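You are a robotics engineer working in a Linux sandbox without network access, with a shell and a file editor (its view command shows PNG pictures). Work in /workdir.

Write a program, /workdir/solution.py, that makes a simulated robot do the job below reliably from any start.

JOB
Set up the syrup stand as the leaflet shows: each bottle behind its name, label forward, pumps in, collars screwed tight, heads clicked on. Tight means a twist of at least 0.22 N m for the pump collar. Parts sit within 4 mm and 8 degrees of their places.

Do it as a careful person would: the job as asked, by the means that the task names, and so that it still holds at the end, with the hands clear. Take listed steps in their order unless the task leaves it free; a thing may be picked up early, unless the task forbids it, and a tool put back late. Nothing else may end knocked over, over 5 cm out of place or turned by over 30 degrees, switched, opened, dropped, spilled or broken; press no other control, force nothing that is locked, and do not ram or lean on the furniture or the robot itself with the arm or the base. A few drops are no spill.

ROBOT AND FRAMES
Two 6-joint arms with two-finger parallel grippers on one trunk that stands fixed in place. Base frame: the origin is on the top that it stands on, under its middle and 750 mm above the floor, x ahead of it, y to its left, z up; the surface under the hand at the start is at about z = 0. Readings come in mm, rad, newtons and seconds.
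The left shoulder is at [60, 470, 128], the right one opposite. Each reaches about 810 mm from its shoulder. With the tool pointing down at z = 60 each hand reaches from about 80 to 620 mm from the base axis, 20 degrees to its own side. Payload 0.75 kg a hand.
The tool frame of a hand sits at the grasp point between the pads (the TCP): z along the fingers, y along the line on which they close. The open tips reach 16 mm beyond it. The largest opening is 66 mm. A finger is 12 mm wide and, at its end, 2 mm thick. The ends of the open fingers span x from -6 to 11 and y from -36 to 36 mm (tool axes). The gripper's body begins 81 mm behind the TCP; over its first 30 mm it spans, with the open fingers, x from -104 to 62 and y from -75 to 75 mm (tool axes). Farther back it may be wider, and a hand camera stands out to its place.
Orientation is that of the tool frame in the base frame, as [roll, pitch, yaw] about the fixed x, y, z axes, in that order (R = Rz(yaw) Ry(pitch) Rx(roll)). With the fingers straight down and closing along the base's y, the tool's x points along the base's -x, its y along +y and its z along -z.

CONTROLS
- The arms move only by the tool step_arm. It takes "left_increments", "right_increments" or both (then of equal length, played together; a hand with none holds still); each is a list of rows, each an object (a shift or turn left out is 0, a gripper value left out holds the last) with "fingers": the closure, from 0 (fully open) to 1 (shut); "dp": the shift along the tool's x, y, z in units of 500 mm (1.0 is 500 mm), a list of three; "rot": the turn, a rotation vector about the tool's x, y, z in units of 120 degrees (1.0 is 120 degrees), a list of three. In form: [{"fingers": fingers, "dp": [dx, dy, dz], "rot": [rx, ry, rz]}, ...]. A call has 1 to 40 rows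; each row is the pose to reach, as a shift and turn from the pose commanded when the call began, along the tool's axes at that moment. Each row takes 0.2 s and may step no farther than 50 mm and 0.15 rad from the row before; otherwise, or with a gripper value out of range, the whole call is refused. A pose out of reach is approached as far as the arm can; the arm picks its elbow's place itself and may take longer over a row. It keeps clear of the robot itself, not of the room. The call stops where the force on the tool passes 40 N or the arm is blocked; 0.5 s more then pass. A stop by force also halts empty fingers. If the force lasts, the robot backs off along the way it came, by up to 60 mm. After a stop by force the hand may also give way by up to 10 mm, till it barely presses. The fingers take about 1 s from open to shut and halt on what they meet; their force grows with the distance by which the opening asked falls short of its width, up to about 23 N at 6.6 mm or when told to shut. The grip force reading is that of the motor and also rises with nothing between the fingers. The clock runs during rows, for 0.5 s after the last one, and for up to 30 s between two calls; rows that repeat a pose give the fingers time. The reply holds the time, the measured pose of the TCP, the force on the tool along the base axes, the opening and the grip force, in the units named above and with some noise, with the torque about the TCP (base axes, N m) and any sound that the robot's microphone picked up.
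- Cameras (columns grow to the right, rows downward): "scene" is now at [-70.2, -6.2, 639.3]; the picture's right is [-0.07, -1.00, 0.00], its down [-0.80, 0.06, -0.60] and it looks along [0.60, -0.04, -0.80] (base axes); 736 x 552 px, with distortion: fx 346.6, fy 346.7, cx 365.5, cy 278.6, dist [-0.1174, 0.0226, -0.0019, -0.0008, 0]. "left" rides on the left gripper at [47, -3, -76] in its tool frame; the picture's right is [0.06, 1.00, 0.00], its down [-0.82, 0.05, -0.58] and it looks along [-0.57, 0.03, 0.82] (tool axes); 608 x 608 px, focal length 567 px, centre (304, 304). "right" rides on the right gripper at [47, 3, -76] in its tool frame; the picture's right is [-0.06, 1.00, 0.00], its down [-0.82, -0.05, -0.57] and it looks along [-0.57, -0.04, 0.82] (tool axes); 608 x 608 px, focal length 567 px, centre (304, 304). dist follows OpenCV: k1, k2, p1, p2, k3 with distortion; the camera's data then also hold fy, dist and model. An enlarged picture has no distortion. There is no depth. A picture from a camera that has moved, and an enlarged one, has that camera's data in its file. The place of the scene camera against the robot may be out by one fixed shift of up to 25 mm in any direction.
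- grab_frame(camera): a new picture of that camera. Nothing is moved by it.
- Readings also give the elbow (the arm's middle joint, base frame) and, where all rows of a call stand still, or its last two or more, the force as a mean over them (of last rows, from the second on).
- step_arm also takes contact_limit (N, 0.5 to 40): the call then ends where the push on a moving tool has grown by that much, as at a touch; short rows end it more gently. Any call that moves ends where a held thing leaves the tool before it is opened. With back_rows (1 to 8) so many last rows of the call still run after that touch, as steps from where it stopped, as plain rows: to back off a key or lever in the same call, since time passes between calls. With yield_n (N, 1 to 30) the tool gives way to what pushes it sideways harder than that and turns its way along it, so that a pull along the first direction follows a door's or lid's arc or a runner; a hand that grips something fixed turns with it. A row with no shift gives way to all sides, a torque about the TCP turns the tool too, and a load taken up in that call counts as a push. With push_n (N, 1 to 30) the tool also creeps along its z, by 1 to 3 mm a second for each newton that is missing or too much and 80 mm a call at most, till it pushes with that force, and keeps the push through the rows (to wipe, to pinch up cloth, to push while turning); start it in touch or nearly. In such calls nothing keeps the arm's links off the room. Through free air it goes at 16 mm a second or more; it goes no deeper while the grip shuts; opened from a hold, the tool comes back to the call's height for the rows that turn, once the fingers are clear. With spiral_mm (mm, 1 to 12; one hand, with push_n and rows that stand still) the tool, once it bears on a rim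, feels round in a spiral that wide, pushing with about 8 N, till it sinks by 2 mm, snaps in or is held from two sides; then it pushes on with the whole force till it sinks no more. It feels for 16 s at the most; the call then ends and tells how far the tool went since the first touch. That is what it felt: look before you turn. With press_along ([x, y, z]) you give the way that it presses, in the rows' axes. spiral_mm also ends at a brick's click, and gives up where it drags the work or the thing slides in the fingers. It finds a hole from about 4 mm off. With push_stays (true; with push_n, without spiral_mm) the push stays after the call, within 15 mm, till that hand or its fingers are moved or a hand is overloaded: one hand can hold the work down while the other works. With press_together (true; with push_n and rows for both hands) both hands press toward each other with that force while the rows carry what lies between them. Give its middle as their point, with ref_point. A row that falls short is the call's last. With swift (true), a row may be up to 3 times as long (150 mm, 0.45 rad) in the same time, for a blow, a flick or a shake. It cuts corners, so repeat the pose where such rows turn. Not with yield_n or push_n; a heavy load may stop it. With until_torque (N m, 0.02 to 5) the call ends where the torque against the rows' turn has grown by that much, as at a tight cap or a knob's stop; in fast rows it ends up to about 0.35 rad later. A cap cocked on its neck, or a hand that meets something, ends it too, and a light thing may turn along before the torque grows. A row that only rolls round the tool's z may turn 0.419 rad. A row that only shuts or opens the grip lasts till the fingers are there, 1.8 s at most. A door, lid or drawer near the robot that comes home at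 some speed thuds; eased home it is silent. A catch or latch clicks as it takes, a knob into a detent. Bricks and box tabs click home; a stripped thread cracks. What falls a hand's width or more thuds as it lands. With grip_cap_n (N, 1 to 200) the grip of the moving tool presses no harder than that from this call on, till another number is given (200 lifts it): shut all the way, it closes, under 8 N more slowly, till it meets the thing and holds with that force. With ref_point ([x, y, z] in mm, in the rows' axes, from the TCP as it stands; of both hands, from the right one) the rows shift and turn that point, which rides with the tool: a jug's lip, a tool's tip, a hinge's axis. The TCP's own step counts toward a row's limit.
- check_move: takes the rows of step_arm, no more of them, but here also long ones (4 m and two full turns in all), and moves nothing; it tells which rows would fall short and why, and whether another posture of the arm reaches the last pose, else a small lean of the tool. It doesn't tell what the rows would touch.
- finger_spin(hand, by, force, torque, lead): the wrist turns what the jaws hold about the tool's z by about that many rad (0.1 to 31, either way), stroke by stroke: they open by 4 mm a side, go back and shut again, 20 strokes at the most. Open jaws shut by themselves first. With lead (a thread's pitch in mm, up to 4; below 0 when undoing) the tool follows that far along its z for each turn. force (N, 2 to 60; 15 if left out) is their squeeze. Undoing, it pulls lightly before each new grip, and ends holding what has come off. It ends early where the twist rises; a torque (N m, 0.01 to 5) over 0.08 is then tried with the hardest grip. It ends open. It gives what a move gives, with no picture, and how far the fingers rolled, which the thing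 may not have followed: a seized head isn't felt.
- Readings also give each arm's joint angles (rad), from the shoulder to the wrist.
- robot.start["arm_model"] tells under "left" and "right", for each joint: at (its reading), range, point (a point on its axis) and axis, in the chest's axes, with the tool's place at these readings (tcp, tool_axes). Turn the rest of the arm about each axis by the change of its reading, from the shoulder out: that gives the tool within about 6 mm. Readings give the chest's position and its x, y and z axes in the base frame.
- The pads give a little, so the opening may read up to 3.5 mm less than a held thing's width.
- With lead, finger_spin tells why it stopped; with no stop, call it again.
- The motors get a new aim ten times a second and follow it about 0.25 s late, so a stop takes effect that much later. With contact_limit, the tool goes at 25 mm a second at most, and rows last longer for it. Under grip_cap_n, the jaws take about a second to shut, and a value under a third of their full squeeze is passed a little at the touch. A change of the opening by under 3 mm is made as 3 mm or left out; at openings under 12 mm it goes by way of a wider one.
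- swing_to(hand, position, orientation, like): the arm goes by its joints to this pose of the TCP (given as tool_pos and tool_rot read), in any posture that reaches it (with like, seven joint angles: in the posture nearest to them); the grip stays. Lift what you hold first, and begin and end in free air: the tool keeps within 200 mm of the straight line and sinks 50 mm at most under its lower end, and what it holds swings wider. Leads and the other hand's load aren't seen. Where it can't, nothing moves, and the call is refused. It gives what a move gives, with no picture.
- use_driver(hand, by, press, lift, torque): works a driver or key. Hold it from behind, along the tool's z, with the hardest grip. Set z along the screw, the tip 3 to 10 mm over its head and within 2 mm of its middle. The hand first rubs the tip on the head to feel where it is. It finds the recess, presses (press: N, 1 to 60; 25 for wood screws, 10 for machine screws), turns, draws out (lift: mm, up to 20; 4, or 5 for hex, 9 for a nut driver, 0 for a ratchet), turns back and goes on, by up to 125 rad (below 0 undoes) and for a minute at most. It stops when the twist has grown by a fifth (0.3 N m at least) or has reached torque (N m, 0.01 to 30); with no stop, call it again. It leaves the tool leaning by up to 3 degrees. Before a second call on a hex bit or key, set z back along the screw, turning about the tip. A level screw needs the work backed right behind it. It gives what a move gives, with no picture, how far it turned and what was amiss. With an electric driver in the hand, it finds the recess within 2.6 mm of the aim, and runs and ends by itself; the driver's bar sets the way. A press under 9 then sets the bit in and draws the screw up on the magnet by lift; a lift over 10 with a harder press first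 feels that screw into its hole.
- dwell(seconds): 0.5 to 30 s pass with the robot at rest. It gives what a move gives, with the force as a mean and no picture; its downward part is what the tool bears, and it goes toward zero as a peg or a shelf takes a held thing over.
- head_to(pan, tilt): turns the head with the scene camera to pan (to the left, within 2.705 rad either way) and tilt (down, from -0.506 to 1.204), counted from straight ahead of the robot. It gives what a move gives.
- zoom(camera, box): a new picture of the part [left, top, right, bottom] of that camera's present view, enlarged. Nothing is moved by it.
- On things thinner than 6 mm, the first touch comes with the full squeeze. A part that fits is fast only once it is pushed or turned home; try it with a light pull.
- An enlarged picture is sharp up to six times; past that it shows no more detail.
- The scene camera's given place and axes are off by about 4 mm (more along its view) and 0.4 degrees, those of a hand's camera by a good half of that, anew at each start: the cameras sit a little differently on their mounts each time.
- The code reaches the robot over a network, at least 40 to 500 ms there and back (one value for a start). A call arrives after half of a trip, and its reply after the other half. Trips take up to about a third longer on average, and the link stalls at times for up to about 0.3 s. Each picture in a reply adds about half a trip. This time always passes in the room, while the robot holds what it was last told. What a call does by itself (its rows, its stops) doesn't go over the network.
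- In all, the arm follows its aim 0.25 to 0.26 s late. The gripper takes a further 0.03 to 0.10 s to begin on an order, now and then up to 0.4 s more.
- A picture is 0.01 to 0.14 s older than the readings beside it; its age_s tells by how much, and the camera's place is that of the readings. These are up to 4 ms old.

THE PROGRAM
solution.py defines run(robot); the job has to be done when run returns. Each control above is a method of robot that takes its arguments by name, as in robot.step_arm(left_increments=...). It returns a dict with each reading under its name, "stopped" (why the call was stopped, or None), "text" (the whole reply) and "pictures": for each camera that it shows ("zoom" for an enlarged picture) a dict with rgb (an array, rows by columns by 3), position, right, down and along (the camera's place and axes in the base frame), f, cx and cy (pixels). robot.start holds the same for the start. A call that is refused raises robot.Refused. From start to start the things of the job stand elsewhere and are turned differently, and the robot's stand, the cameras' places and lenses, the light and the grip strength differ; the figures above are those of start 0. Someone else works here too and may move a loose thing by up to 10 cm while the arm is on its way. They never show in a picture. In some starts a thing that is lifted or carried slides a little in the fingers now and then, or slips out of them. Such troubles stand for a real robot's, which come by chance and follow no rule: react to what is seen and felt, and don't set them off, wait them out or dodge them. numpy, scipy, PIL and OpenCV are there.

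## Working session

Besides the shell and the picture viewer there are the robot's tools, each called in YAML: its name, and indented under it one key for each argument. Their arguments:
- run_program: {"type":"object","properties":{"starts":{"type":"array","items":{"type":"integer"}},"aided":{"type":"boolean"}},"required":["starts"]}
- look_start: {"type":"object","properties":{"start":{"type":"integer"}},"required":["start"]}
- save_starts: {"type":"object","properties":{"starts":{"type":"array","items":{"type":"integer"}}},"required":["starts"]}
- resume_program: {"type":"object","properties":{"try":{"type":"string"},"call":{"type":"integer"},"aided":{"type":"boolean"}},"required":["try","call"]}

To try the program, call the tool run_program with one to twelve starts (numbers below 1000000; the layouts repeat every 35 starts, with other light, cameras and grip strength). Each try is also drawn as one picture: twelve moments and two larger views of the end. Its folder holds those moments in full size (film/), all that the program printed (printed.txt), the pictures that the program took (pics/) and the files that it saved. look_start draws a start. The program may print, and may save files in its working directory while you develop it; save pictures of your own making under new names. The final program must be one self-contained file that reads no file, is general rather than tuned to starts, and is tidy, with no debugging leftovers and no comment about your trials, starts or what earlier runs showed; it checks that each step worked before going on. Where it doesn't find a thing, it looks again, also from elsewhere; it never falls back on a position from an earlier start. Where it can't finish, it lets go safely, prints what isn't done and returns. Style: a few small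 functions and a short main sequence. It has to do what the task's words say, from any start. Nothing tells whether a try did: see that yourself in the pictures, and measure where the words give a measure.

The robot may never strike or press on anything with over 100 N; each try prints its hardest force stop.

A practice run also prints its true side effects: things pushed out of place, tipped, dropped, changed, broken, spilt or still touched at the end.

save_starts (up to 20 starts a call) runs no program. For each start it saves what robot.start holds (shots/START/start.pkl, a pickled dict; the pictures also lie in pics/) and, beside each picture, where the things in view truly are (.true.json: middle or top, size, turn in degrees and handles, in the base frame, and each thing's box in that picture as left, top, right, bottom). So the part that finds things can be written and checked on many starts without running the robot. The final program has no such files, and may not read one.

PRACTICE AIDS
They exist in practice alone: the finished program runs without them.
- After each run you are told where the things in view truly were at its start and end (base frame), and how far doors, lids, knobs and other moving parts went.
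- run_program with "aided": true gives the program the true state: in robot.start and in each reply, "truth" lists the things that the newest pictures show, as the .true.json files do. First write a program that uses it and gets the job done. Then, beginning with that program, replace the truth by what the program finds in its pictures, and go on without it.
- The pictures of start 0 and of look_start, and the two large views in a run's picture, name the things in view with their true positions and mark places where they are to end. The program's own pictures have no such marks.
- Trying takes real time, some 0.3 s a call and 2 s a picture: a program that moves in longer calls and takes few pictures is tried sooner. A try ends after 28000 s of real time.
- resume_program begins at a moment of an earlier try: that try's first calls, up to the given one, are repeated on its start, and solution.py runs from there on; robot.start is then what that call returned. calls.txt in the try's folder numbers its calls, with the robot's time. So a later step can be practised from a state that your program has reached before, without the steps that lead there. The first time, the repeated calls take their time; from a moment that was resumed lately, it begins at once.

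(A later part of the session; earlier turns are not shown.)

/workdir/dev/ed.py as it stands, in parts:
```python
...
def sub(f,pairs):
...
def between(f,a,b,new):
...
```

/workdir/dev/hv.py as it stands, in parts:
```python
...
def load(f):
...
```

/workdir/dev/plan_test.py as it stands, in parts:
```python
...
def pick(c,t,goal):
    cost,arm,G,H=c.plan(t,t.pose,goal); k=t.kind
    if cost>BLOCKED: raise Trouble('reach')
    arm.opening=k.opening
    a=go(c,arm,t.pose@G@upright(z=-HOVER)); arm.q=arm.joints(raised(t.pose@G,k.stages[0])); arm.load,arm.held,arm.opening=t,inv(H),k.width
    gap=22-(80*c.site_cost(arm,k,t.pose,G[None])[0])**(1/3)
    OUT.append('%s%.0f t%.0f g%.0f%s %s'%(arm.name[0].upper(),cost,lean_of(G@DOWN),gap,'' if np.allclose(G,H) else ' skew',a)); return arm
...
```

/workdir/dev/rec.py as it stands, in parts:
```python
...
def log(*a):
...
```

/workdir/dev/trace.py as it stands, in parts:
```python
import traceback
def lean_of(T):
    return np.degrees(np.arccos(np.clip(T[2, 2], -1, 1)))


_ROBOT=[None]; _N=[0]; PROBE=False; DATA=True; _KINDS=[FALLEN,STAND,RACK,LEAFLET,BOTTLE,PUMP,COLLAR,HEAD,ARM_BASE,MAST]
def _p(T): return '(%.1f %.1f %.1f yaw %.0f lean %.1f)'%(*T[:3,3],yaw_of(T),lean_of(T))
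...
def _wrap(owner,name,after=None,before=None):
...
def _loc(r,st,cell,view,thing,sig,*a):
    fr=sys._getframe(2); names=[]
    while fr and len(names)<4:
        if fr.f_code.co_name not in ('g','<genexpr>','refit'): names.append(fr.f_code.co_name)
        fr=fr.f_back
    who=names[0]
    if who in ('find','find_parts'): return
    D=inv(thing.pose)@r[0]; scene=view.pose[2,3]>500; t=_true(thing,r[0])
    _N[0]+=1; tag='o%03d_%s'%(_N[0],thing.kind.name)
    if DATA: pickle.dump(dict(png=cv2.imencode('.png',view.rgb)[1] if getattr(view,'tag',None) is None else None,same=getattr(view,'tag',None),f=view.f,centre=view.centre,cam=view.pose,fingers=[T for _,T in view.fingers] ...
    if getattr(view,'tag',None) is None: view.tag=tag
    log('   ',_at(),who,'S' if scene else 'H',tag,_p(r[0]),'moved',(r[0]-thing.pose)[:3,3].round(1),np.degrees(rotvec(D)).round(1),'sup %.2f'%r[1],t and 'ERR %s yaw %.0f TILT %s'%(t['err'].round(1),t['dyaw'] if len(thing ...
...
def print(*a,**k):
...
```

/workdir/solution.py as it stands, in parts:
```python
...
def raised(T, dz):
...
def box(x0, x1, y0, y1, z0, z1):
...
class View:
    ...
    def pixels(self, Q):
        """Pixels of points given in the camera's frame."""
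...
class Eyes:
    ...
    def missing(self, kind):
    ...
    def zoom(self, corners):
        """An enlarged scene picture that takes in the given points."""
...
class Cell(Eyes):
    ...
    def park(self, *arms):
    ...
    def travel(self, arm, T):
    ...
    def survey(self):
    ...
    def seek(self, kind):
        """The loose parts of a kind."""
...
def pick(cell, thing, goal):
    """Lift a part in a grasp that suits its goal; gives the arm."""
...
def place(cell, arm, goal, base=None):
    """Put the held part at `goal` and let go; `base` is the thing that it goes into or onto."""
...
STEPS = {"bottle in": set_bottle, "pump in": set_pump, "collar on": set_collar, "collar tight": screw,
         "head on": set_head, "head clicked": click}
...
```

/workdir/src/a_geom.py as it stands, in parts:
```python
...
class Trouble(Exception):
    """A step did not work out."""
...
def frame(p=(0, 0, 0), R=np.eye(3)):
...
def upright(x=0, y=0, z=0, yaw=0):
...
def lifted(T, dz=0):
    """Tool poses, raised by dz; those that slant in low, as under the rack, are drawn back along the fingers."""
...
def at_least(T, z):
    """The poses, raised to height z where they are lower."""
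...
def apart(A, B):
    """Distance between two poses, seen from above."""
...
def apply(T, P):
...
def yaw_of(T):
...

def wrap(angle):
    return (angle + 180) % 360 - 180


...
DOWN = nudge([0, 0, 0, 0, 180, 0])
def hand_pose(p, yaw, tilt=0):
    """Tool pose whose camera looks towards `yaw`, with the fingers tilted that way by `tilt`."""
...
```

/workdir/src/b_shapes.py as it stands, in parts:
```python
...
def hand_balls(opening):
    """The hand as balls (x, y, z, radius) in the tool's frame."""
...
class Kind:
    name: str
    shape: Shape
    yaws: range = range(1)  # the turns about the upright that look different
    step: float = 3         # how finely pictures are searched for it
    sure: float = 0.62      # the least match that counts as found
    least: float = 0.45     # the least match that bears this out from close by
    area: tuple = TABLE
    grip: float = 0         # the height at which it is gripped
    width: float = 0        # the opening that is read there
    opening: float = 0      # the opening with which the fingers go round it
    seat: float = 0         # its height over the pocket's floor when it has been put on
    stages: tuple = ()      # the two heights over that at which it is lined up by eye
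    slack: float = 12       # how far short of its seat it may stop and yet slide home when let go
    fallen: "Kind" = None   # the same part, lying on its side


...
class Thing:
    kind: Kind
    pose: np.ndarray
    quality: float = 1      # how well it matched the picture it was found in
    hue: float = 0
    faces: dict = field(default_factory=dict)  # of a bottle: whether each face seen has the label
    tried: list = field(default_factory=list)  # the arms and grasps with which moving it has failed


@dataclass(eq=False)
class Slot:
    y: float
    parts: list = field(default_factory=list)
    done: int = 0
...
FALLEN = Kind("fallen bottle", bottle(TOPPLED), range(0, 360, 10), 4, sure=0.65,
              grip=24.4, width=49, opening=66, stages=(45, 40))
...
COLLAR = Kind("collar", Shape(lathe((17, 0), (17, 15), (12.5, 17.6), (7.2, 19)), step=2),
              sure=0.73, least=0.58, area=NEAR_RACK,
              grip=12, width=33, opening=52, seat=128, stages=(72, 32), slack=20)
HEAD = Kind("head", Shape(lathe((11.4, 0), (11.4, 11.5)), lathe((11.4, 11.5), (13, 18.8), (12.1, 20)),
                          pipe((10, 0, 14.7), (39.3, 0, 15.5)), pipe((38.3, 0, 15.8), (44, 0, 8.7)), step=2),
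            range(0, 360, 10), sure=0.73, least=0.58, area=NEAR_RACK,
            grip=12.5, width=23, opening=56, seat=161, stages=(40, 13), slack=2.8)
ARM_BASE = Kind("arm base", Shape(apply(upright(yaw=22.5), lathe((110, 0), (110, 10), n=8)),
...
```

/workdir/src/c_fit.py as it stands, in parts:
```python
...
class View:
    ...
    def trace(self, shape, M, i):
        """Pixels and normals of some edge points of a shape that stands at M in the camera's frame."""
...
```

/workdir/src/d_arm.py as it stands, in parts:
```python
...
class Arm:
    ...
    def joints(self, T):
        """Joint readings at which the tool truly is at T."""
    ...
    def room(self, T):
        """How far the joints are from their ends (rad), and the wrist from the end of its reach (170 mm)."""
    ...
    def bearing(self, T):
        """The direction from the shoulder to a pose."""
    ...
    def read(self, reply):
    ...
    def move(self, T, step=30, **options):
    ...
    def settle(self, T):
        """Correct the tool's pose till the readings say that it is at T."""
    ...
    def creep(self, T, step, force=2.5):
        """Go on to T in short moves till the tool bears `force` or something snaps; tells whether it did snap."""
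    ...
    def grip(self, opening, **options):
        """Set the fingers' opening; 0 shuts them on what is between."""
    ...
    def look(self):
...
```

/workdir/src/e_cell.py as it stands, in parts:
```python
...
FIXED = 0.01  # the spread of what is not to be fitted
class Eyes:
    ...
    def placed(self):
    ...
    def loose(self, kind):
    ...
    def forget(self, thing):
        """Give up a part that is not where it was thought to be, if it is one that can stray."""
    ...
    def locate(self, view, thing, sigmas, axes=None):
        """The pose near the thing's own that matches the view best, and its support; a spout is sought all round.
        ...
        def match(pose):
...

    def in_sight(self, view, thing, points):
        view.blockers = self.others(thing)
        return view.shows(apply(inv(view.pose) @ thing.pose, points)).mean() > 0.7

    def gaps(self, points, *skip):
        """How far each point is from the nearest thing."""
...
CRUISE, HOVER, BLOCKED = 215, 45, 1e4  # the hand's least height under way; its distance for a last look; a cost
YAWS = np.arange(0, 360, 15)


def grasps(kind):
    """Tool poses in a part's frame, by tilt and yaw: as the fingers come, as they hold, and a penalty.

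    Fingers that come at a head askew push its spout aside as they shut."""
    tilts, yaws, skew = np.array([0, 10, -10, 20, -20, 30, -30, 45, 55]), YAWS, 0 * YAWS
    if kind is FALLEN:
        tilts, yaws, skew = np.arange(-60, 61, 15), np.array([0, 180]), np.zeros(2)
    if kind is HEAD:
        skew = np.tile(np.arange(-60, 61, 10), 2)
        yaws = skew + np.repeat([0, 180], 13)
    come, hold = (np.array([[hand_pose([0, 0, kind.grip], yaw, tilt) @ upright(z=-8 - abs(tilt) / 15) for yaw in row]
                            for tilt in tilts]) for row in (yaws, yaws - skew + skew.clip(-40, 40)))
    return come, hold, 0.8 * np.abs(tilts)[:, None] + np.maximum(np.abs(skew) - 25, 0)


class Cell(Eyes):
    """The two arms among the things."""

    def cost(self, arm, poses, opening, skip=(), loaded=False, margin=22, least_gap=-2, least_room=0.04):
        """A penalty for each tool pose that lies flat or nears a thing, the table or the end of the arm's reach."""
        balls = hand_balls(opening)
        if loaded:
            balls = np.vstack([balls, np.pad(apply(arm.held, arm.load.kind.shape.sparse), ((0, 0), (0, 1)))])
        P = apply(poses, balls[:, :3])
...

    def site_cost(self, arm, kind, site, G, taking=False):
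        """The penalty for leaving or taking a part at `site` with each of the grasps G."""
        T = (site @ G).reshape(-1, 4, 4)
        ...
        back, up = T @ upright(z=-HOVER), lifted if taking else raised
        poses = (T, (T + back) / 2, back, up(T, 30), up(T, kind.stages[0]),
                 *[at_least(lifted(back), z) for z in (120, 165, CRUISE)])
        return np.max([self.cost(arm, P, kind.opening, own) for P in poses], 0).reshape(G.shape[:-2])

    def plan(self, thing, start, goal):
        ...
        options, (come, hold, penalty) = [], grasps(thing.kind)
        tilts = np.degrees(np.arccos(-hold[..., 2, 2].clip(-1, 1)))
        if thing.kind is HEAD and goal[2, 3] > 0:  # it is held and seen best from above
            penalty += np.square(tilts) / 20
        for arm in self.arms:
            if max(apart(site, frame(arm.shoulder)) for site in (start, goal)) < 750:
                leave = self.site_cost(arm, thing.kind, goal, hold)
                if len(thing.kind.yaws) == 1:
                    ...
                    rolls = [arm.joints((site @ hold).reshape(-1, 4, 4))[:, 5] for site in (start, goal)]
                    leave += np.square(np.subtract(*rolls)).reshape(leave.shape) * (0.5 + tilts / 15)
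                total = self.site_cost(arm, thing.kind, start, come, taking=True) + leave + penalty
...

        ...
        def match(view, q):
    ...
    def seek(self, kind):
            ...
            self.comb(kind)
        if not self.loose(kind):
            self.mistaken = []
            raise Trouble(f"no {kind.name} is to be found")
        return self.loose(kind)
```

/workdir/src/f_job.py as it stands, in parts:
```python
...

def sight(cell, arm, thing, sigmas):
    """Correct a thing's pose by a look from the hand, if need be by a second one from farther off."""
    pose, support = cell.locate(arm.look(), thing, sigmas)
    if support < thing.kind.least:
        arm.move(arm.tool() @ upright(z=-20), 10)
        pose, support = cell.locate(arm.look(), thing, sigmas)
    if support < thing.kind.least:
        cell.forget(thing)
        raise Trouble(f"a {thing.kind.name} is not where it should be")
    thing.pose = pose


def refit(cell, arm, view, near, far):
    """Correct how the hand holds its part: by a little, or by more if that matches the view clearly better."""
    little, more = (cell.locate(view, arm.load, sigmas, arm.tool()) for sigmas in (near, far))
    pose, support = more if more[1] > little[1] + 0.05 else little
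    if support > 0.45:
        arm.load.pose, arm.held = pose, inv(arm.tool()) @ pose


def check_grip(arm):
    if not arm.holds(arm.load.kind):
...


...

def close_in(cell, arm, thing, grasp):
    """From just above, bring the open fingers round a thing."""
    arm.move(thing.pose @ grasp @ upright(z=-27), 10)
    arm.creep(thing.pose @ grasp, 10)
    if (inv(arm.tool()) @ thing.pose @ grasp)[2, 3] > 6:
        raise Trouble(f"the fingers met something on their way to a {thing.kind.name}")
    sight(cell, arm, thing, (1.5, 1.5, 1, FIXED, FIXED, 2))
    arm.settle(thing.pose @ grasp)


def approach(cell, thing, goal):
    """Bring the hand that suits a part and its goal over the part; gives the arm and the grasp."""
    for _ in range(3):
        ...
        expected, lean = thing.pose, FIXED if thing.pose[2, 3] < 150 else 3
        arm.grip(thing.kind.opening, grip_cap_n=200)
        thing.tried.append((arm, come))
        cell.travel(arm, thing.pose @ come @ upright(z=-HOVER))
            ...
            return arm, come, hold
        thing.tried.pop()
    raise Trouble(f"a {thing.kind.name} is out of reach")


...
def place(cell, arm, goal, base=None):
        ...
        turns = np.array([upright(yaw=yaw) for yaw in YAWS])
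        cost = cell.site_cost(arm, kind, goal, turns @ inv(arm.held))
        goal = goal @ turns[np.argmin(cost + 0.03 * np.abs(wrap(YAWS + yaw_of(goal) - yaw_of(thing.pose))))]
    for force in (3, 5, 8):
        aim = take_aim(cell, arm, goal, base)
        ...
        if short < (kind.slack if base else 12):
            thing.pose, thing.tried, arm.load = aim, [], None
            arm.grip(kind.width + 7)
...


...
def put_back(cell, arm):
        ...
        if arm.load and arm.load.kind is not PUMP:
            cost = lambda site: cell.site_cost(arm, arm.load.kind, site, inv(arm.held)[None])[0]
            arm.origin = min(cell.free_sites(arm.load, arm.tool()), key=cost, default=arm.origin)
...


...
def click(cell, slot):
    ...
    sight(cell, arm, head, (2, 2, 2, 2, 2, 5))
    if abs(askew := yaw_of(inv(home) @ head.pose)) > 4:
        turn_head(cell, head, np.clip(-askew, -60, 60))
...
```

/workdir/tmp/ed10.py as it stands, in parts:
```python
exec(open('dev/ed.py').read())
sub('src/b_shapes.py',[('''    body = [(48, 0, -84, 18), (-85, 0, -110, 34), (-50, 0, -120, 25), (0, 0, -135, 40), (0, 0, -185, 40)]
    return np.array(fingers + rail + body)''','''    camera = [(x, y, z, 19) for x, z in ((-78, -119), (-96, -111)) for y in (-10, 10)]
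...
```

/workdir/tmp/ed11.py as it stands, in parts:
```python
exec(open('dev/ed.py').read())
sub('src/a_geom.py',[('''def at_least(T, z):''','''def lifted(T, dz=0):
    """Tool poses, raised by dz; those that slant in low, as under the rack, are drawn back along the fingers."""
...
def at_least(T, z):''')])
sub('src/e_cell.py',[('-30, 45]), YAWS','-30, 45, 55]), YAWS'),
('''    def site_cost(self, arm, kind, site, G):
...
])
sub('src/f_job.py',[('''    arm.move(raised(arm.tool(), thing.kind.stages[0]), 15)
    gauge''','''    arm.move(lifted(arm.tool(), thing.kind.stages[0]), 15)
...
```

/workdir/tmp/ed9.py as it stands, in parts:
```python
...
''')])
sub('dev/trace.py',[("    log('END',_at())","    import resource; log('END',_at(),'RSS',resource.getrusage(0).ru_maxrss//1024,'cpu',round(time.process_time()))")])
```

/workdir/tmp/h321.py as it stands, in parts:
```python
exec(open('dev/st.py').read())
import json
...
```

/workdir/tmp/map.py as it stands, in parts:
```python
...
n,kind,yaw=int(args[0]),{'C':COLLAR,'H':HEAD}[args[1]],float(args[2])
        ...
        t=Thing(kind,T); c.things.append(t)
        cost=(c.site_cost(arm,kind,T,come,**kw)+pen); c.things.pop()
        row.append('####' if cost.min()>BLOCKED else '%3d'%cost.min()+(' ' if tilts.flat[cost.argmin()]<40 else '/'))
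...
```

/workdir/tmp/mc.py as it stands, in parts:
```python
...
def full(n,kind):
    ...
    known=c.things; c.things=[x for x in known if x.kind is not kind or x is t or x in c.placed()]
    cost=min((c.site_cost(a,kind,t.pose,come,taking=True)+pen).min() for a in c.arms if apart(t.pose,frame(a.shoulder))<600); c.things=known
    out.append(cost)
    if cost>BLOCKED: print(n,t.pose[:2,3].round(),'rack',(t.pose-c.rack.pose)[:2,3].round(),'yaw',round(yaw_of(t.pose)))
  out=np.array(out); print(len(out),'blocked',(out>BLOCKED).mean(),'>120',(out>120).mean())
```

```bash
cd /workdir && grep -h " click H" runs/04[01]*/log.txt runs/03[56]*/log.txt | sed 's/.*lean \([0-9.]*\)).*sup \([0-9.]*\).*TILT \([0-9]*\).*/\1 \2 \3/' | grep -v click | sort -k3,3n | awk '{c[$3]++} END{for(k in c) print "tilt",k,c[k]}'; grep -h "put_on H.*head" runs/04[01]*/log.txt | sed 's/.*lean \([0-9.]*\)).*sup \([0-9.]*\).*TILT \([0-9]*\).*/\1 \2 \3/' | grep -v put_on | sort -k2,2n | head -5
cat > tmp/ed12.py <<'E'
exec(open('dev/ed.py').read())
sub('src/a_geom.py',[('''def wrap(angle):''','''def lean_of(T):
    return np.degrees(np.arccos(np.abs(T[..., 2, 2]).clip(0, 1)))


def wrap(angle):''')])
sub('src/b_shapes.py',[('''    fallen: "Kind" = None ''','''    pushes: tuple = (3, 5, 8)  # how hard it is pushed towards its seat, try by try
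    fallen: "Kind" = None '''),('slack=2.8)','slack=2.8, pushes=(3, 4))')])
sub('src/e_cell.py',[('''    def in_sight(self''','''    def relocate(self, view, thing, near, far, axes=None):
        """As `locate`, with the near sigmas unless the far ones, if any, give a clearly better match."""
        little = self.locate(view, thing, near, axes)
        more = self.locate(view, thing, far, axes) if far else little
        return more if more[1] > little[1] + 0.05 else little

    def in_sight(self'''),
('''        tilts = np.degrees(np.arccos(-hold[..., 2, 2].clip(-1, 1)))
        if thing.kind is HEAD and goal[2, 3] > 0:  # it is held and seen best from above
            penalty += np.square(tilts) / 20
''','''        if thing.kind is HEAD and goal[2, 3] > 0:  # it is held and seen best from above
            penalty += np.square(lean_of(hold)) / 4
'''),('(0.5 + tilts / 15)','(0.5 + lean_of(hold) / 15)'),
('''        if not self.loose(kind):
            self.mistaken = []
''','''        if not self.loose(kind):
            self.things += [t for t in self.mistaken if t.kind is kind and t.pose[2, 3] > 100]  # may be on its stem yet
            self.mistaken = []
''')])
between('src/e_cell.py','def grasps(kind):','class Cell(Eyes)','''def grasps(kind):
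    """Tool poses in a part's frame, by tilt and yaw: as the fingers come, as they hold, and a penalty.

    Fingers that come at a head askew push its spout aside as they shut. Slanting ones can take it even with the
    spout across their way: they go in deeper and turn it with a tip."""
    tilts = np.arange(-60, 61, 15) if kind is FALLEN else [0, 10, -10, 20, -20, 30, -30, 45, 55]
    yaws = [0, 180] if kind is FALLEN else range(-180, 180, 10) if kind is HEAD else YAWS
    tilt, yaw = np.meshgrid(tilts, yaws, indexing="ij")
    skew = np.where(np.abs(yaw) < 115, yaw, wrap(yaw + 180)) * (kind is HEAD)
    across, backwards = np.abs(skew) > 60, np.abs(yaw) > 115
    tool = lambda turn, lean, deep: (upright(yaw=turn) @ hand_pose([12 * deep, 0, kind.grip], 0, lean)
                                     @ upright(z=-8 - abs(lean) / 15))
    come, hold = (np.vectorize(tool, signature="(),(),()->(4,4)")(turn, tilt, across)
                  for turn in (yaw, yaw - skew + skew.clip(-40, 40)))
    on_spout = np.where(tilt < 45, across, backwards & (np.abs(skew) > 30))
    return come, hold, 0.8 * np.abs(tilt) + np.maximum(np.abs(skew) - 25, 0) + BLOCKED * on_spout


''')
between('src/f_job.py','def sight(','def check_grip','''def sight(cell, arm, thing, sigmas):
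    """Correct a thing's pose by a look from the hand, if need be by a second one from farther off."""
    cocked = thing.kind is HEAD and thing.pose[2, 3] > 100 and (3, 3, 3, 10, 10, 6)
    pose, support = cell.relocate(arm.look(), thing, sigmas, cocked)
    if support < thing.kind.least:
        arm.move(arm.tool() @ upright(z=-20), 10)
        pose, support = cell.relocate(arm.look(), thing, sigmas, cocked)
    if support < thing.kind.least:
        cell.forget(thing)
        raise Trouble(f"a {thing.kind.name} is not where it should be")
    thing.pose = pose


def refit(cell, arm, view, near, far):
    """Correct how the hand holds its part."""
    pose, support = cell.relocate(view, arm.load, near, far, arm.tool())
    if support > 0.45:
        arm.load.pose, arm.held = pose, inv(arm.tool()) @ pose


''')
between('src/f_job.py','def close_in(','def approach','''def close_in(cell, arm, thing, grasp):
    """From just above, bring the open fingers round a thing."""
    T, expected = thing.pose @ grasp, thing.pose
    arm.move(T @ upright(z=-27), 10)
    arm.creep(T, 10)
    if (inv(arm.tool()) @ T)[2, 3] > 6:
        raise Trouble(f"the fingers met something on their way to a {thing.kind.name}")
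    sight(cell, arm, thing, (1.5, 1.5, 1, FIXED, FIXED, 2))
    arm.settle(frame(np.diff(apply(np.array([expected, thing.pose]), [[0, 0, thing.kind.grip]]), axis=0)[0, 0]) @ T)


''')
sub('src/f_job.py',[('for force in (3, 5, 8):','for force in kind.pushes:'),
('''    if abs(askew :=''','''    if lean_of(head.pose) > 11:
        slot.parts.remove(head)
        raise Trouble("a head is cocked on its stem")
    if abs(askew :=''')])
sub('dev/trace.py',[('''def lean_of(T):
    return np.degrees(np.arccos(np.clip(T[2, 2], -1, 1)))
''',''),("'<genexpr>','refit')","'<genexpr>','refit','relocate')")])
sub('dev/st.py',[('''def lean_of(T):
    return np.degrees(np.arccos(np.clip(T[2, 2], -1, 1)))
''','')])
E
python3 tmp/ed12.py; grep -n "lean_of" dev/*.py | cut -c1-100;  python3 tmp/map.py 2 H -90 & python3 tmp/map.py 3 H -110 > tmp/m2.txt; wait; cat tmp/m2.txt
```

```text
dev/e10.py:16:        x,cov,sup=fit(COLLAR,[v],lambda x:[inv(v.pose)@C@nudge(x)],np.zeros(6),spread_
dev/plan_test.py:27:    OUT.append('%s%.0f t%.0f g%.0f%s %s'%(arm.name[0].upper(),cost,lean_of(G@DOW
dev/trace.py:7:def _p(T): return '(%.1f %.1f %.1f yaw %.0f lean %.1f)'%(*T[:3,3],yaw_of(T),lean_of(T
dev/trace.py:8:def _t(T): return '(%.1f %.1f %.1f yaw %.0f tilt %.0f)'%(*T[:3,3],yaw_of(T@DOWN),lean
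dx\dy  140  125  110   95   80   65   50   35   20    5  -10  -25  -40  -55  -70  -85 -100 -115
   80    .    .    .    .    .    . 184/  57   44   44   43   43   44   39   30   23   11    1 
   70    .    .    .    .    .    . 168/  60/  58   58   57   57   57   46   46   33   16    8 
   60 #### #### #### ####    . #### ####  89/  89/  61   62   63   65   66   61   41   17   12 
   50 131  181  #### #### #### #### #### 203/ 144   84   85   86   91   95   95   49   30   20 
   40  70   91  122/ #### #### #### #### #### #### 152  152  195  223  #### 115   63   39   24 
   30  30   37   55     .    .    . #### #### #### #### #### #### #### ####    .    .  39   24 
   20  23     .    .    .    .    . #### #### 253/ 211/ 215/ ####    .    .    .    .  39   24 
   10  22     .    .    .    .    . #### #### 238/ 146/ 181/ 187/    .    .    .    .  39   24 
    0  28     .    .    .    .    . #### #### 176/ 137/ 128/ 161/    .    .    .    .  65   24 
  -10  34     .    .    .    .    . #### #### 173/ 126/ 119/ 115/    .    .    .    .  39   24 
  -20  40     .    .    . ####    . #### 231/ 140/ 110/  92/ 110/    .    .    .    .  36/  24 
  -30  60   59  177  #### #### 298/ 247/ 196/ 116/  94/  82/  94/  76/  76/  76/  72/  36/  24 
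  -40  95  171  #### #### #### 297/ 155/ 155/ 112/  92/  81/  81/  71/  71/  71/  71   36/  24 
  -50 172  #### #### 169  191/ 107/ 144/ 118/ 101/  81   81/  72/  71/  61/  61/  54   30   20 
  -60 #### #### #### #### 185/ 101/  89   91   72   72   59   59   59   59   55/  44   17   12 
  -70    .    .    .    . 112/  72/  68/  64/  61/  51   49   49   49   49   49   33   16    8 
  -80    .    .    .    . 103/  58/  51/  46/  44/  41   40   39   39   38/  30   23   11    1 
dx\dy  140  125  110   95   80   65   50   35   20    5  -10  -25  -40  -55  -70  -85 -100 -115
   80  34   59   40   75   75   74   74   59   52   44   37   32   28   27   27   27   23   12 
   70  62   43   41   44   79   78   78   78   78   78   78   78   78   60   53   48   29   12 
   60  47   97  133  185  185  183  185  185  185  185  185   96   73   67   62   57   32   12 
   50  36   86  131  169  203  206  210  215  220  182  181  162  162  162  162   69   40   20 
   40  32   58  105  200  202  205  242/ 242/ 176  183  190  #### #### #### ####  86   44   24 
   30  46     .    .    .    .    . 272/ 272/ 238  242  249  257     .    .    .    .  44   24 
   20  54     .    .    .    .    . #### #### #### 226/ 226/ ####    .    .    .    .  44   24 
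   10  54     .    .    .    .    . #### #### #### 160/ 190/ 207/    .    .    .    .  44   24 
    0  50     .    .    .    .    . #### #### 201/ 150/ 147/ 181/    .    .    .    .  65   24 
  -10  43     .    .    .    .    . #### #### 195/ 142/ 139/ 135/    .    .    .    .  39   24 
  -20  35  163  117     . ####    . #### 188  156/ 127/ 112/ 130/ 257/ 157/    .    .  36/  24 
  -30 115  #### 197  #### #### 227  141  124  125  114/ 102/ 115/ 128/ 128/ 107/  46/  36/  24 
  -40 132  #### #### #### #### #### 100   71   75   80   88   97/  97/  97/  97/  46/  36/  24 
  -50 #### #### #### 184  196/ 112/ 100   71   71   76   81   87   91/  91/  91/  46/  29   20 
  -60    . #### #### #### 204/ 107/  61   57   59   61   64   63/  59/  58/  54/  36   17   12 
  -70    .    .    .    . 113/  87/  54   46   48   51   53   56   39/  39/  41/  20   11    8 
  -80    .    .    .    . 116/  67   39   41   43   44   42/  39/  46/  38/  30   11    8    1 
```

```bash
cd /workdir && cat > tmp/why.py <<'E'
import sys
a=sys.argv[1:]
exec(open('tmp/mc.py').read().split("if __name__")[0])
for n,kind,dx,dy,yaw in ((2,HEAD,0,35,-90),(2,COLLAR,8,47,0),(2,HEAD,30,0,-90),(2,COLLAR,-50,110,0)):
    c=full(n,kind); c.things=[t for t in c.things if t.kind is not kind]; arm=c.arms[1]; T=upright(383+dx,c.rack.pose[1,3]+dy,0,yaw)
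    come,hold,pen=grasps(kind); B=hand_balls(kind.opening); print(kind.name,dx,dy,'bearing',round(arm.bearing(T)))
    for i in (7,8):
        row=[]
        for G,p in zip(come[i],pen[i]):
            P=T@G; y=yaw_of(P@DOWN)
            if p>BLOCKED or not (-25<y<65 if dy<100 else True): continue
            poses=np.array([P,P@upright(z=-22),P@upright(z=-45),lifted(P),at_least(lifted(P),120),at_least(lifted(P),165),at_least(lifted(P),215)])
            g=c.gaps(apply(poses,B[:,:3]))-B[:,3]; k=np.unravel_index(g.argmin(),g.shape); q=arm.joints(P)
            if g.min()>-12: row.append((y,'y%.0f g%.0f p%d b%s r%.2f q%.1f,%.1f'%(y,g.min(),k[0],B[k[1],:3].astype(int),arm.room(poses).min(),q[3],q[4])))
        print('  t',i,' | '.join(r for _,r in sorted(row)))
E
python3 tmp/why.py
```

```text
head 0 35 bearing 31
  t 7 y0 g-11 p0 b[-12  41 -34] r0.29 q-1.6,0.5 | y10 g-8 p0 b[-12  41 -34] r0.17 q-1.9,0.4 | y20 g-5 p0 b[-12  41 -34] r0.01 q-2.4,0.3
  t 8 y-0 g-11 p0 b[-12  41 -34] r0.31 q-1.9,0.7 | y10 g-4 p0 b[-12  41 -34] r0.18 q-2.3,0.7 | y20 g0 p0 b[ -9  36 -14] r0.02 q-2.7,0.6
collar 8 47 bearing 32
  t 7 y0 g-10 p0 b[ -9  34 -14] r0.31 q-1.6,0.6 | y15 g-9 p0 b[ -9  34 -14] r0.12 q-2.1,0.4 | y30 g-10 p1 b[-12 -58 -88] r-0.16 q-3.0,0.3
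  t 8 y0 g-10 p0 b[ -9  34 -14] r0.33 q-1.9,0.8 | y15 g-8 p0 b[ -9  34 -14] r0.13 q-2.4,0.6 | y30 g-10 p0 b[ 48   0 -84] r-0.15 q-3.0,0.6
head 30 0 bearing 24
  t 7 y0 g-9 p0 b[ -50    0 -120] r0.20 q-1.8,0.4
  t 8 y-0 g-8 p0 b[ -50    0 -120] r0.25 q-2.1,0.7
collar -50 110 bearing 45
  t 7 y-150 g-8 p0 b[-12  58 -88] r-0.55 q0.1,1.9 | y-135 g2 p0 b[ -9  34 -14] r-0.57 q-0.0,1.9 | y-120 g-2 p0 b[ -6 -30   2] r-0.55 q-0.1,1.9 | y-105 g-7 p0 b[ 12 -58 -88] r-0.49 q-0.3,1.8 | y45 g-10 p0 b[  9  34 -14] r-0.22 q3.1,0.3 | y60 g-9 p0 b[  9  34 -14] r0.10 q2.2,0.4
  t 8 y-135 g-6 p3 b[ 12  58 -88] r-0.68 q-0.0,2.1 | y-120 g-1 p0 b[ -4 -28  13] r-0.65 q-0.2,2.1 | y-105 g-8 p0 b[ 12 -39 -34] r-0.58 q-0.3,2.0 | y60 g-8 p1 b[ 4 28 13] r0.09 q2.5,0.6
```

```bash
cd /workdir && python3 - <<'E'
s=open('tmp/mc.py').read()
s=s.replace("""    cost=min((c.site_cost(a,kind,t.pose,come,taking=True)+pen).min() for a in c.arms if apart(t.pose,frame(a.shoulder))<600); c.things=known
""","""    f=lambda:min((c.site_cost(a,kind,t.pose,come,taking=True)+pen).min() for a in c.arms if apart(t.pose,frame(a.shoulder))<750)
    cost=f()
    if cost>BLOCKED:
        o=kind.opening; kind.opening=kind.width+(8 if kind is COLLAR else 11); narrow=f(); kind.opening=o
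    c.things=known
""").replace("'yaw',round(yaw_of(t.pose)))","'yaw',round(yaw_of(t.pose)),'narrow',round(narrow))")
open('tmp/mc.py','w').write(s)
E
python3 tmp/mc.py C 8 > tmp/m1.txt 2>&1 & python3 tmp/mc.py H 8 > tmp/m2.txt; wait; cat tmp/m1.txt tmp/m2.txt
```

```text
0 [ 333. -187.] rack [-50. 123.] yaw -133 narrow 10122
1 [ 334. -203.] rack [-49. 107.] yaw -34 narrow 10110
2 [ 406. -287.] rack [23. 23.] yaw 108 narrow 10165
2 [ 348. -197.] rack [-35. 113.] yaw 103 narrow 10132
4 [ 330. -201.] rack [-53. 109.] yaw 162 narrow 10236
4 [ 391. -263.] rack [ 8. 47.] yaw -152 narrow 10109
5 [ 339. -192.] rack [-44. 118.] yaw -144 narrow 10134
15 [ 368. -211.] rack [-15.  49.] yaw 148 narrow 10254
17 [ 328. -201.] rack [-55. 109.] yaw -146 narrow 10256
20 [ 387. -263.] rack [ 4. 47.] yaw -162 narrow 10134
22 [ 359. -331.] rack [-24. -21.] yaw -150 narrow 207
22 [ 339. -196.] rack [-44. 114.] yaw 166 narrow 10118
23 [ 329. -219.] rack [-54.  91.] yaw 29 narrow 10234
23 [ 332. -181.] rack [-51. 129.] yaw 73 narrow 10136
24 [ 339. -202.] rack [-44. 108.] yaw -155 narrow 10117
27 [ 420. -276.] rack [37. 34.] yaw -157 narrow 10237
27 [ 333. -197.] rack [-50. 113.] yaw -165 narrow 10212
28 [ 379. -212.] rack [-4. 48.] yaw -179 narrow 189
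29 [ 390. -264.] rack [ 7. 46.] yaw 131 narrow 10165
840 blocked 0.02261904761904762 >120 0.07023809523809524
0 [ 388. -268.] rack [ 5. 42.] yaw -61 narrow 259
0 [ 324. -193.] rack [-59. 117.] yaw -42 narrow 10228
7 [ 331. -198.] rack [-52. 112.] yaw -97 narrow 10120
7 [ 387. -266.] rack [ 4. 44.] yaw -123 narrow 10162
9 [ 335. -197.] rack [-48. 113.] yaw -80 narrow 10128
15 [ 427. -221.] rack [44. 39.] yaw -67 narrow 10339
15 [ 420. -222.] rack [37. 38.] yaw -87 narrow 10252
21 [ 309. -180.] rack [-74.  80.] yaw -31 narrow 223
22 [ 413. -304.] rack [30.  6.] yaw -90 narrow 10448
22 [ 421. -372.] rack [ 38. -62.] yaw -89 narrow 161
23 [ 415. -338.] rack [ 32. -28.] yaw -88 narrow 206
28 [ 330. -103.] rack [-53. 157.] yaw -107 narrow 167
30 [ 381. -209.] rack [-2. 51.] yaw -94 narrow 10220
30 [ 326. -116.] rack [-57. 144.] yaw -63 narrow 219
30 [ 389. -214.] rack [ 6. 46.] yaw -62 narrow 296
32 [ 326. -190.] rack [-57. 120.] yaw -83 narrow 10133
32 [ 329. -182.] rack [-54. 128.] yaw -81 narrow 179
840 blocked 0.02023809523809524 >120 0.06785714285714285
```

```bash
cd /workdir && cat > tmp/mc2.py <<'E'
import sys,re
a=sys.argv[1:]
exec(open('tmp/mc.py').read().split("if __name__")[0])
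kind={'C':COLLAR,'H':HEAD}[a[0]]
for l in open('tmp/m1.txt' if kind is COLLAR else 'tmp/m2.txt'):
    m=re.match(r'(\d+) \[ *([-\d.]+) +([-\d.]+)\] rack \[(.*)\] yaw ([-\d]+)',l)
    if not m: continue
    n=int(m[1]); c=full(n,kind); c.things=[t for t in c.things if t.kind is not kind or t in c.placed()]; arm=c.arms[1]; T=upright(float(m[2]),float(m[3]),0,float(m[5])); out=[]
    for step in (15,10,5):
        YAWS=np.arange(0,360,step); come,hold,pen=grasps(kind)
        B=hand_balls(kind.width+(8 if kind is COLLAR else 11)); P=(T@come)[pen<BLOCKED]
        poses=np.array([P,P@upright(z=-22),P@upright(z=-45),lifted(P,30),lifted(P,kind.stages[0])]+[at_least(lifted(P@upright(z=-45)),z) for z in (120,165,215)])
        Q=apply(poses.reshape(-1,4,4),B[:,:3]); g=(np.minimum(c.gaps(Q),np.where(B[:,3]>15,Q[...,2],999))-B[:,3]).reshape(8,len(P),-1); room=arm.room(poses.reshape(-1,4,4)).reshape(8,-1).min(0)
        gm=np.where(room>0.04,g.min((0,2)),-99); k=gm.argmax(); w=np.unravel_index(g[:,k].argmin(),g[:,k].shape)
        out.append('g%.0f y%.0f t%.0f p%d %s r%.2f'%(gm[k],yaw_of(P[k]@DOWN),lean_of(P[k]),w[0],B[w[1],:3].astype(int),room[k]))
        if kind is HEAD: break
    print(n,m[4],' | '.join(out))
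E
python3 tmp/mc2.py C; python3 tmp/mc2.py H
```

```text
0 -50. 123. g-5 y47 t20 p0 [ 12 -58 -88] r0.13 | g-5 y47 t20 p0 [ 12 -58 -88] r0.13 | g-3 y52 t20 p0 [ 12  58 -88] r0.14
1 -49. 107. g-8 y176 t10 p0 [ -78  -10 -119] r0.54 | g-7 y66 t55 p0 [ -9  29 -14] r0.19 | g-3 y1 t10 p0 [ 48   0 -84] r0.52
2 23. 23. g-3 y3 t55 p0 [ 48   0 -84] r0.25 | g-2 y-2 t55 p0 [-14  39 -58] r0.31 | g-2 y-2 t55 p0 [-14  39 -58] r0.31
2 -35. 113. g-2 y-47 t10 p1 [ 48   0 -84] r0.58 | g-1 y-117 t20 p0 [-12 -58 -88] r0.06 | g-1 y-117 t20 p0 [-12 -58 -88] r0.06
4 -53. 109. g-6 y177 t10 p0 [ -50    0 -120] r0.54 | g-7 y62 t45 p0 [ 6 25  2] r0.13 | g-6 y177 t10 p0 [ -50    0 -120] r0.54
4  8. 47. g-4 y13 t55 p0 [ -9  29 -14] r0.16 | g-2 y18 t55 p0 [ -9  29 -14] r0.08 | g-2 y18 t55 p0 [ -9  29 -14] r0.08
5 -44. 118. g-6 y51 t20 p0 [ 12 -58 -88] r0.14 | g-4 y56 t20 p0 [ 12  58 -88] r0.14 | g-4 y56 t20 p0 [ 12  58 -88] r0.14
15 -15.  49. g-2 y28 t55 p0 [  9  29 -14] r0.06 | g-2 y28 t55 p0 [  9  29 -14] r0.06 | g-2 y28 t55 p0 [  9  29 -14] r0.06
17 -55. 109. g-5 y4 t0 p0 [   0    0 -135] r0.61 | g-5 y4 t0 p0 [   0    0 -135] r0.61 | g-5 y4 t0 p0 [   0    0 -135] r0.61
20  4. 47. g-2 y18 t55 p0 [ -9  29 -14] r0.08 | g-2 y18 t55 p0 [ -9  29 -14] r0.08 | g-2 y18 t55 p0 [ -9  29 -14] r0.08
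22 -24. -21. g-2 y-30 t55 p0 [ -6 -25   2] r0.36 | g-2 y-30 t55 p0 [ -6 -25   2] r0.36 | g-2 y-35 t45 p0 [ -6 -25   2] r0.59
22 -44. 114. g-8 y-59 t10 p0 [ 12 -58 -88] r0.54 | g-5 y6 t10 p0 [ 48   0 -84] r0.52 | g-5 y6 t10 p0 [ 48   0 -84] r0.52
23 -54.  91. g-3 y59 t55 p0 [-6 25  2] r0.08 | g-2 y-11 t10 p0 [ -50    0 -120] r0.54 | g-0 y64 t55 p0 [-6 25  2] r0.15
23 -51. 129. g-3 y43 t20 p0 [ 12 -58 -88] r0.13 | g-1 y53 t20 p0 [ 12  58 -88] r0.13 | g1 y48 t20 p0 [  9  29 -14] r0.13
24 -44. 108. g-7 y10 t10 p0 [ 12  58 -88] r0.50 | g-2 y5 t10 p0 [ 12  58 -88] r0.52 | g-2 y5 t10 p0 [ 12  58 -88] r0.52
27 37. 34. g-4 y8 t55 p0 [-14  39 -58] r0.21 | g-2 y-177 t10 p0 [ -50    0 -120] r0.18 | g-2 y178 t10 p0 [ -50    0 -120] r0.26
27 -50. 113. g-7 y-180 t10 p0 [ -78  -10 -119] r0.53 | g-7 y65 t55 p0 [ -9  29 -14] r0.17 | g-7 y-180 t10 p0 [ -78  -10 -119] r0.53
28 -4. 48. g-0 y16 t55 p0 [-6 25  2] r0.26 | g1 y21 t55 p0 [-6 25  2] r0.18 | g1 y26 t55 p0 [ 12  34 -34] r0.08
29  7. 46. g-3 y11 t55 p0 [ -9  29 -14] r0.19 | g-3 y11 t55 p0 [ -9  29 -14] r0.19 | g-2 y16 t55 p0 [ -9  29 -14] r0.11
0  5. 42. g1 y19 t55 p0 [-12  30 -34] r0.06
0 -59. 117. g-5 y-172 t0 p0 [ -50    0 -120] r0.48
7 -52. 112. g-6 y63 t55 p0 [ -9  25 -14] r0.14
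7  4. 44. g-9 y-73 t45 p0 [ -50    0 -120] r0.13
9 -48. 113. g-8 y70 t55 p2 [-12 -58 -88] r0.25
15 44. 39. g-7 y123 t55 p0 [  9 -25 -14] r0.17
15 37. 38. g-3 y123 t55 p0 [ 12  58 -88] r0.19
21 -74.  80. g1 y29 t55 p0 [-4 19 13] r0.17
22 30.  6. g-8 y-0 t55 p0 [ -50    0 -120] r0.26
22  38. -62. g1 y151 t30 p0 [-4 19 13] r0.12
23  32. -28. g-1 y152 t30 p0 [-12  58 -88] r0.14
28 -53. 157. g-4 y23 t10 p0 [ 48   0 -84] r0.18
30 -2. 51. g-6 y16 t55 p0 [ -9  25 -14] r0.28
30 -57. 144. g-5 y137 t10 p1 [ 48   0 -84] r0.45
30  6. 46. g-4 y18 t55 p0 [-12  30 -34] r0.24
32 -57. 120. g-7 y117 t0 p0 [-14  36 -58] r0.60
32 -54. 128. g0 y49 t20 p0 [ 12  58 -88] r0.13
```

```bash
cd /workdir && cat > tmp/ed13.py <<'E'
exec(open('dev/ed.py').read())
sub('src/b_shapes.py',[('''moving it has failed
''','''moving it has failed
    hemmed: bool = False    # whether the hand has to squeeze in to take it

    @property
    def opening(self):
        return self.kind.width + 10 if self.hemmed else self.kind.opening
''')])
sub('src/e_cell.py',[('YAWS = np.arange(0, 360, 15)','YAWS = np.arange(-180, 180, 10)'),
('''    yaws = [0, 180] if kind is FALLEN else range(-180, 180, 10) if kind is HEAD else YAWS
    tilt, yaw = np.meshgrid(tilts, yaws, indexing="ij")''','''    tilt, yaw = np.meshgrid(tilts, [0, 180] if kind is FALLEN else YAWS, indexing="ij")'''),
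('def site_cost(self, arm, kind, site, G','def site_cost(self, arm, thing, site, G'),
('up(T, kind.stages[0]),','up(T, thing.kind.stages[0]),'),
('''        return np.max([self.cost(arm, P, kind.opening, own) for P in poses], 0).reshape(G.shape[:-2])
''','''        opening, least_gap = (thing.opening, -7) if taking and thing.hemmed else (thing.kind.opening, -2)
        return np.max([self.cost(arm, P, opening, own, least_gap=least_gap) for P in poses], 0).reshape(G.shape[:-2])
'''),('self.site_cost(arm, thing.kind,','self.site_cost(arm, thing,')])
sub('src/f_job.py',[('site_cost(arm, kind,','site_cost(arm, thing,'),('site_cost(arm, arm.load.kind,','site_cost(arm, arm.load,'),
('''        arm.grip(thing.kind.opening, grip_cap_n=200)
        thing.tried''','''        arm.grip(thing.opening, grip_cap_n=200)
        thing.tried'''),
('''        thing.tried.pop()
''','''        thing.tried.pop()
    thing.hemmed = True
'''),('thing.pose, thing.tried, arm.load = aim, [], None','thing.pose, thing.tried, thing.hemmed, arm.load = aim, [], False, None')])
for f in ('tmp/map.py','tmp/mc.py'): sub(f,[]); s=open(f).read().replace('site_cost(arm,kind','site_cost(arm,t').replace('site_cost(a,kind','site_cost(a,t').replace("o=kind.opening; kind.opening=kind.width+(8 if kind is COLLAR else 11); narrow=f(); kind.opening=o","t.hemmed=True; narrow=f(); t.hemmed=False"); open(f,'w').write(s)
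sub('dev/plan_test.py',[('site_cost(arm,k,','site_cost(arm,t,')])
E
python3 tmp/ed13.py; grep -n "^==" runs/041_start225/log.txt | tr '\n' ' '; ls -d runs/041*; for s in $(ls -d runs/041*); do echo $s $(( ${s##*start} % 35 )) $(grep "^==.*collar on" $s/log.txt | head -1) $(grep "^==.*head on" $s/log.txt | head -1); done
```

```text
68:== #40 t164 bottle in -85 145:== #154 t392 bottle in 0 190:== #208 t510 bottle in 85 231:== #260 t595 pump in 85 253:== #300 t674 pump in 0 275:== #338 t743 pump in -85 297:== #377 t812 collar on 85 319:== #410 t870 collar on 0 341:== #448 t938 collar on -85 363:== #487 t1011 collar tight 85 391:== #530 t1100 collar tight 0 418:== #579 t1196 collar tight -85 444:== #625 t1283 head on 85 466:== #656 t1355 head on 0 488:== #686 t1418 head on -85 532:== #749 t1538 head clicked 85 539:== #770 t1579 head clicked 0 546:== #789 t1615 head clicked -85 runs/041_start224
runs/041_start225
runs/041_start235
runs/041_start236
runs/041_start243
runs/041_start245
runs/041_start247
runs/041_start249
runs/041_start251
runs/041_start253
runs/041_start255
runs/041_start257
runs/041_start224 14 == #304 t611 collar on 85 == #543 t1058 head on 85
runs/041_start225 15 == #377 t812 collar on 85 == #625 t1283 head on 85
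runs/041_start235 25 == #306 t509 collar on 85 == #544 t860 head on 85
runs/041_start236 26 == #310 t502 collar on 85 == #574 t895 head on 85
runs/041_start243 33 == #303 t491 collar on 85 == #553 t864 head on 85
runs/041_start245 0 == #333 t544 collar on 85 == #577 t892 head on 85
runs/041_start247 2 == #337 t672 collar on 85 == #578 t1104 head on 85
runs/041_start249 4 == #312 t696 collar on 85 == #553 t1160 head on 85
runs/041_start251 6 == #312 t570 collar on 85 == #567 t998 head on 85
runs/041_start253 8 == #303 t574 collar on 85 == #545 t990 head on 85
runs/041_start255 10 == #302 t635 collar on 85 == #553 t1074 head on 85
runs/041_start257 12 == #318 t599 collar on 85 == #566 t1015 head on 85
```

```bash
cd /workdir && cat > tmp/x_hide.py <<'E'

def _shot(c,arm):
    T=arm.tool(); B=hand_balls(arm.opening); P=apply(T,B[:,:3]); v=c.zoom(box(*np.c_[P.min(0)-40,P.max(0)+40].ravel()))
    im=(255*(v.rgb/255.)**.7).astype(np.uint8); Q=apply(inv(v.pose),P)
    for (a,b),q,r in zip(v.pixels(Q),Q,B[:,3]): cv2.circle(im,(int(a),int(b)),int(r*v.f/q[2]),(255,255,0),1,cv2.LINE_AA)
    cv2.imwrite('hand%04d.png'%_ROBOT[0].n,im[...,::-1])
_wrap(_G,'close_in',lambda r,st,c,arm,t,g:lean_of(arm.tool())>40 and _shot(c,arm))
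def _hide(c,kind,dx,dy):
    arm=c.arms[1]; site=upright(*apply(c.rack.pose,[dx,dy,0])[:2]); log('HIDE',kind.name,_p(site))
    thing=min(c.loose(kind),key=lambda t:apart(t.pose,site))
    if kind is HEAD:
        front=upright(site[0,3]-dx-75,site[1,3],0,-80); place(c,pick(c,thing,front),front)
        arm.grip(12); T=hand_pose(front[:3,3]+(-28,-2,12),0,55)@upright(z=-12)
        c.travel(arm,T@upright(z=-30)); arm.move(raised(T,3),10); arm.settle(raised(T,3)); arm.move(upright(x=75+dx+14,z=3)@T,5); arm.move(lifted(arm.tool()),15)
    else:
        come,hold,pen=grasps(kind); thing.hemmed=True; cost=c.site_cost(arm,thing,site,hold,taking=True)+pen; thing.hemmed=False; cost[:7]+=1e5
        i,j=np.unravel_index(cost.argmin(),cost.shape); k=c.site_cost(arm,thing,thing.pose,come[i],taking=True).argmin(); log('cost',cost.min())
        c.plan=lambda *a:(0,arm,come[i,k],come[i,k]); pick(c,thing,site); del c.plan
        T=site@hold[i,j]; c.travel(arm,T@upright(z=-45)); arm.move(raised(T,6),10); arm.creep(raised(T,-3),3); arm.load=None; arm.grip(42); arm.move(lifted(arm.tool()),15)
    c.things.remove(thing); c.park(); c.survey(); log('HIDDEN')
_WHERE=eval(open('/dev/null').read() or 'WHERE')
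def _hider(k,kind):
    f=STEPS[k]
    def g(c,slot):
        if _WHERE and len(c.loose(kind))+c.missing(kind)==len(_WHERE):
            _hide(c,kind,*_WHERE.pop(0)); c.seek(kind); _T[0]=c.rack.pose
        f(c,slot)
    STEPS[k]=g
_T=[None]
def easiest(c,kind,slot): return min(c.seek(kind),key=lambda t:apart(t.pose,c.rack.pose))
for _k in list(STEPS)[list(STEPS).index('STEP')+1:]: del STEPS[_k]
_hider('STEP',{'collar on':COLLAR,'head on':HEAD}['STEP'])
E
cat > tmp/hide.sh <<'E'
sed "s/eval(open('\/dev\/null').read() or 'WHERE')/$4/; s/'STEP'/'$3'/g" tmp/x_hide.py > tmp/x_tmp.py; python3 dev/resume.py $1 $2 tmp/x_tmp.py; python3 -m py_compile solution.py
E
bash tmp/hide.sh runs/041_start243 303 "collar on" "[(16,15),(0,-40),(4,40)]"; tail -32 solution.py | head -3
```

```text
def _shot(c,arm):
    T=arm.tool(); B=hand_balls(arm.opening); P=apply(T,B[:,:3]); v=c.zoom(box(*np.c_[P.min(0)-40,P.max(0)+40].ravel()))
```

resume_program:
  try: "041_start243"
  call: 303
  aided: true

```text
start 243: the program ran to its end; ended at 833 s after 200 calls; force stops 0; side effects: none; picture: runs/046_start243/film.png
truly, at the start (base frame, mm): vanilla syrup middle [192.0, 200.0, 66.0], turned -101.0 degrees; dip pump middle [383.0, -255.0, 82.0], turned -90.0 degrees; cherry syrup middle [311.0, 126.0, 66.0], turned -108.0 degrees; dip pump middle [383.0, -310.0, 82.0], turned -90.0 degrees; mint syrup middle [174.0, -28.0, 66.0], turned -87.0 degrees; dip pump middle [383.0, -365.0, 82.0], turned -90.0 degrees; pump collar middle [80.0, -184.0, 10.0], turned -97.0 degrees; pump head middle [170.0, -389.0, 10.0], turned 19.0 degrees; pump collar middle [164.0, -252.0, 10.0], turned -95.0 degrees; pump head middle [239.0, -326.0, 10.0], turned -3.0 degrees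; pump collar middle [318.0, -256.0, 10.0], turned -104.0 degrees; pump head middle [284.0, -368.0, 10.0], turned -6.0 degrees; crank middle [391.0, 401.0, 19.0], turned -93.0 degrees; domed thumb nut middle [333.0, 470.0, 10.0], turned -90.0 degrees; mill case middle [313.0, 610.0, 53.0], turned -90.0 degrees; mill leaflet middle [567.0, 610.0, 133.0], turned -90.0 degrees
truly, at the end (base frame, mm): vanilla syrup middle [262.0, 5.0, 76.0], turned -91.0 degrees; dip pump middle [262.0, -166.0, 100.0], turned -90.0 degrees; cherry syrup middle [263.0, -79.0, 76.0], turned -90.0 degrees; dip pump middle [263.0, -80.0, 100.0], turned 75.0 degrees; mint syrup middle [262.0, -166.0, 76.0], turned -90.0 degrees; dip pump middle [262.0, 5.0, 100.0], turned -90.0 degrees; pump collar middle [263.0, -79.0, 147.0], turned -96.0 degrees; pump head middle [170.0, -389.0, 10.0], turned 19.0 degrees; pump collar middle [262.0, -166.0, 147.0], turned -105.0 degrees; pump head middle [239.0, -326.0, 10.0], turned -3.0 degrees; pump collar middle [262.0, 5.0, 147.0], turned -114.0 degrees; pump head middle [284.0, -368.0, 10.0], turned -6.0 degrees; mill case middle [313.0, 610.0, 53.0], turned -90.0 degrees; domed thumb nut middle [333.0, 470.0, 10.0], turned -90.0 degrees; thumb nut middle [263.0, 470.0, 9.0], turned -90.0 degrees; crank middle [391.0, 401.0, 19.0], turned -93.0 degrees
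Trying again: a collar is not where it should be.
Trying again: a collar is out of reach.
```

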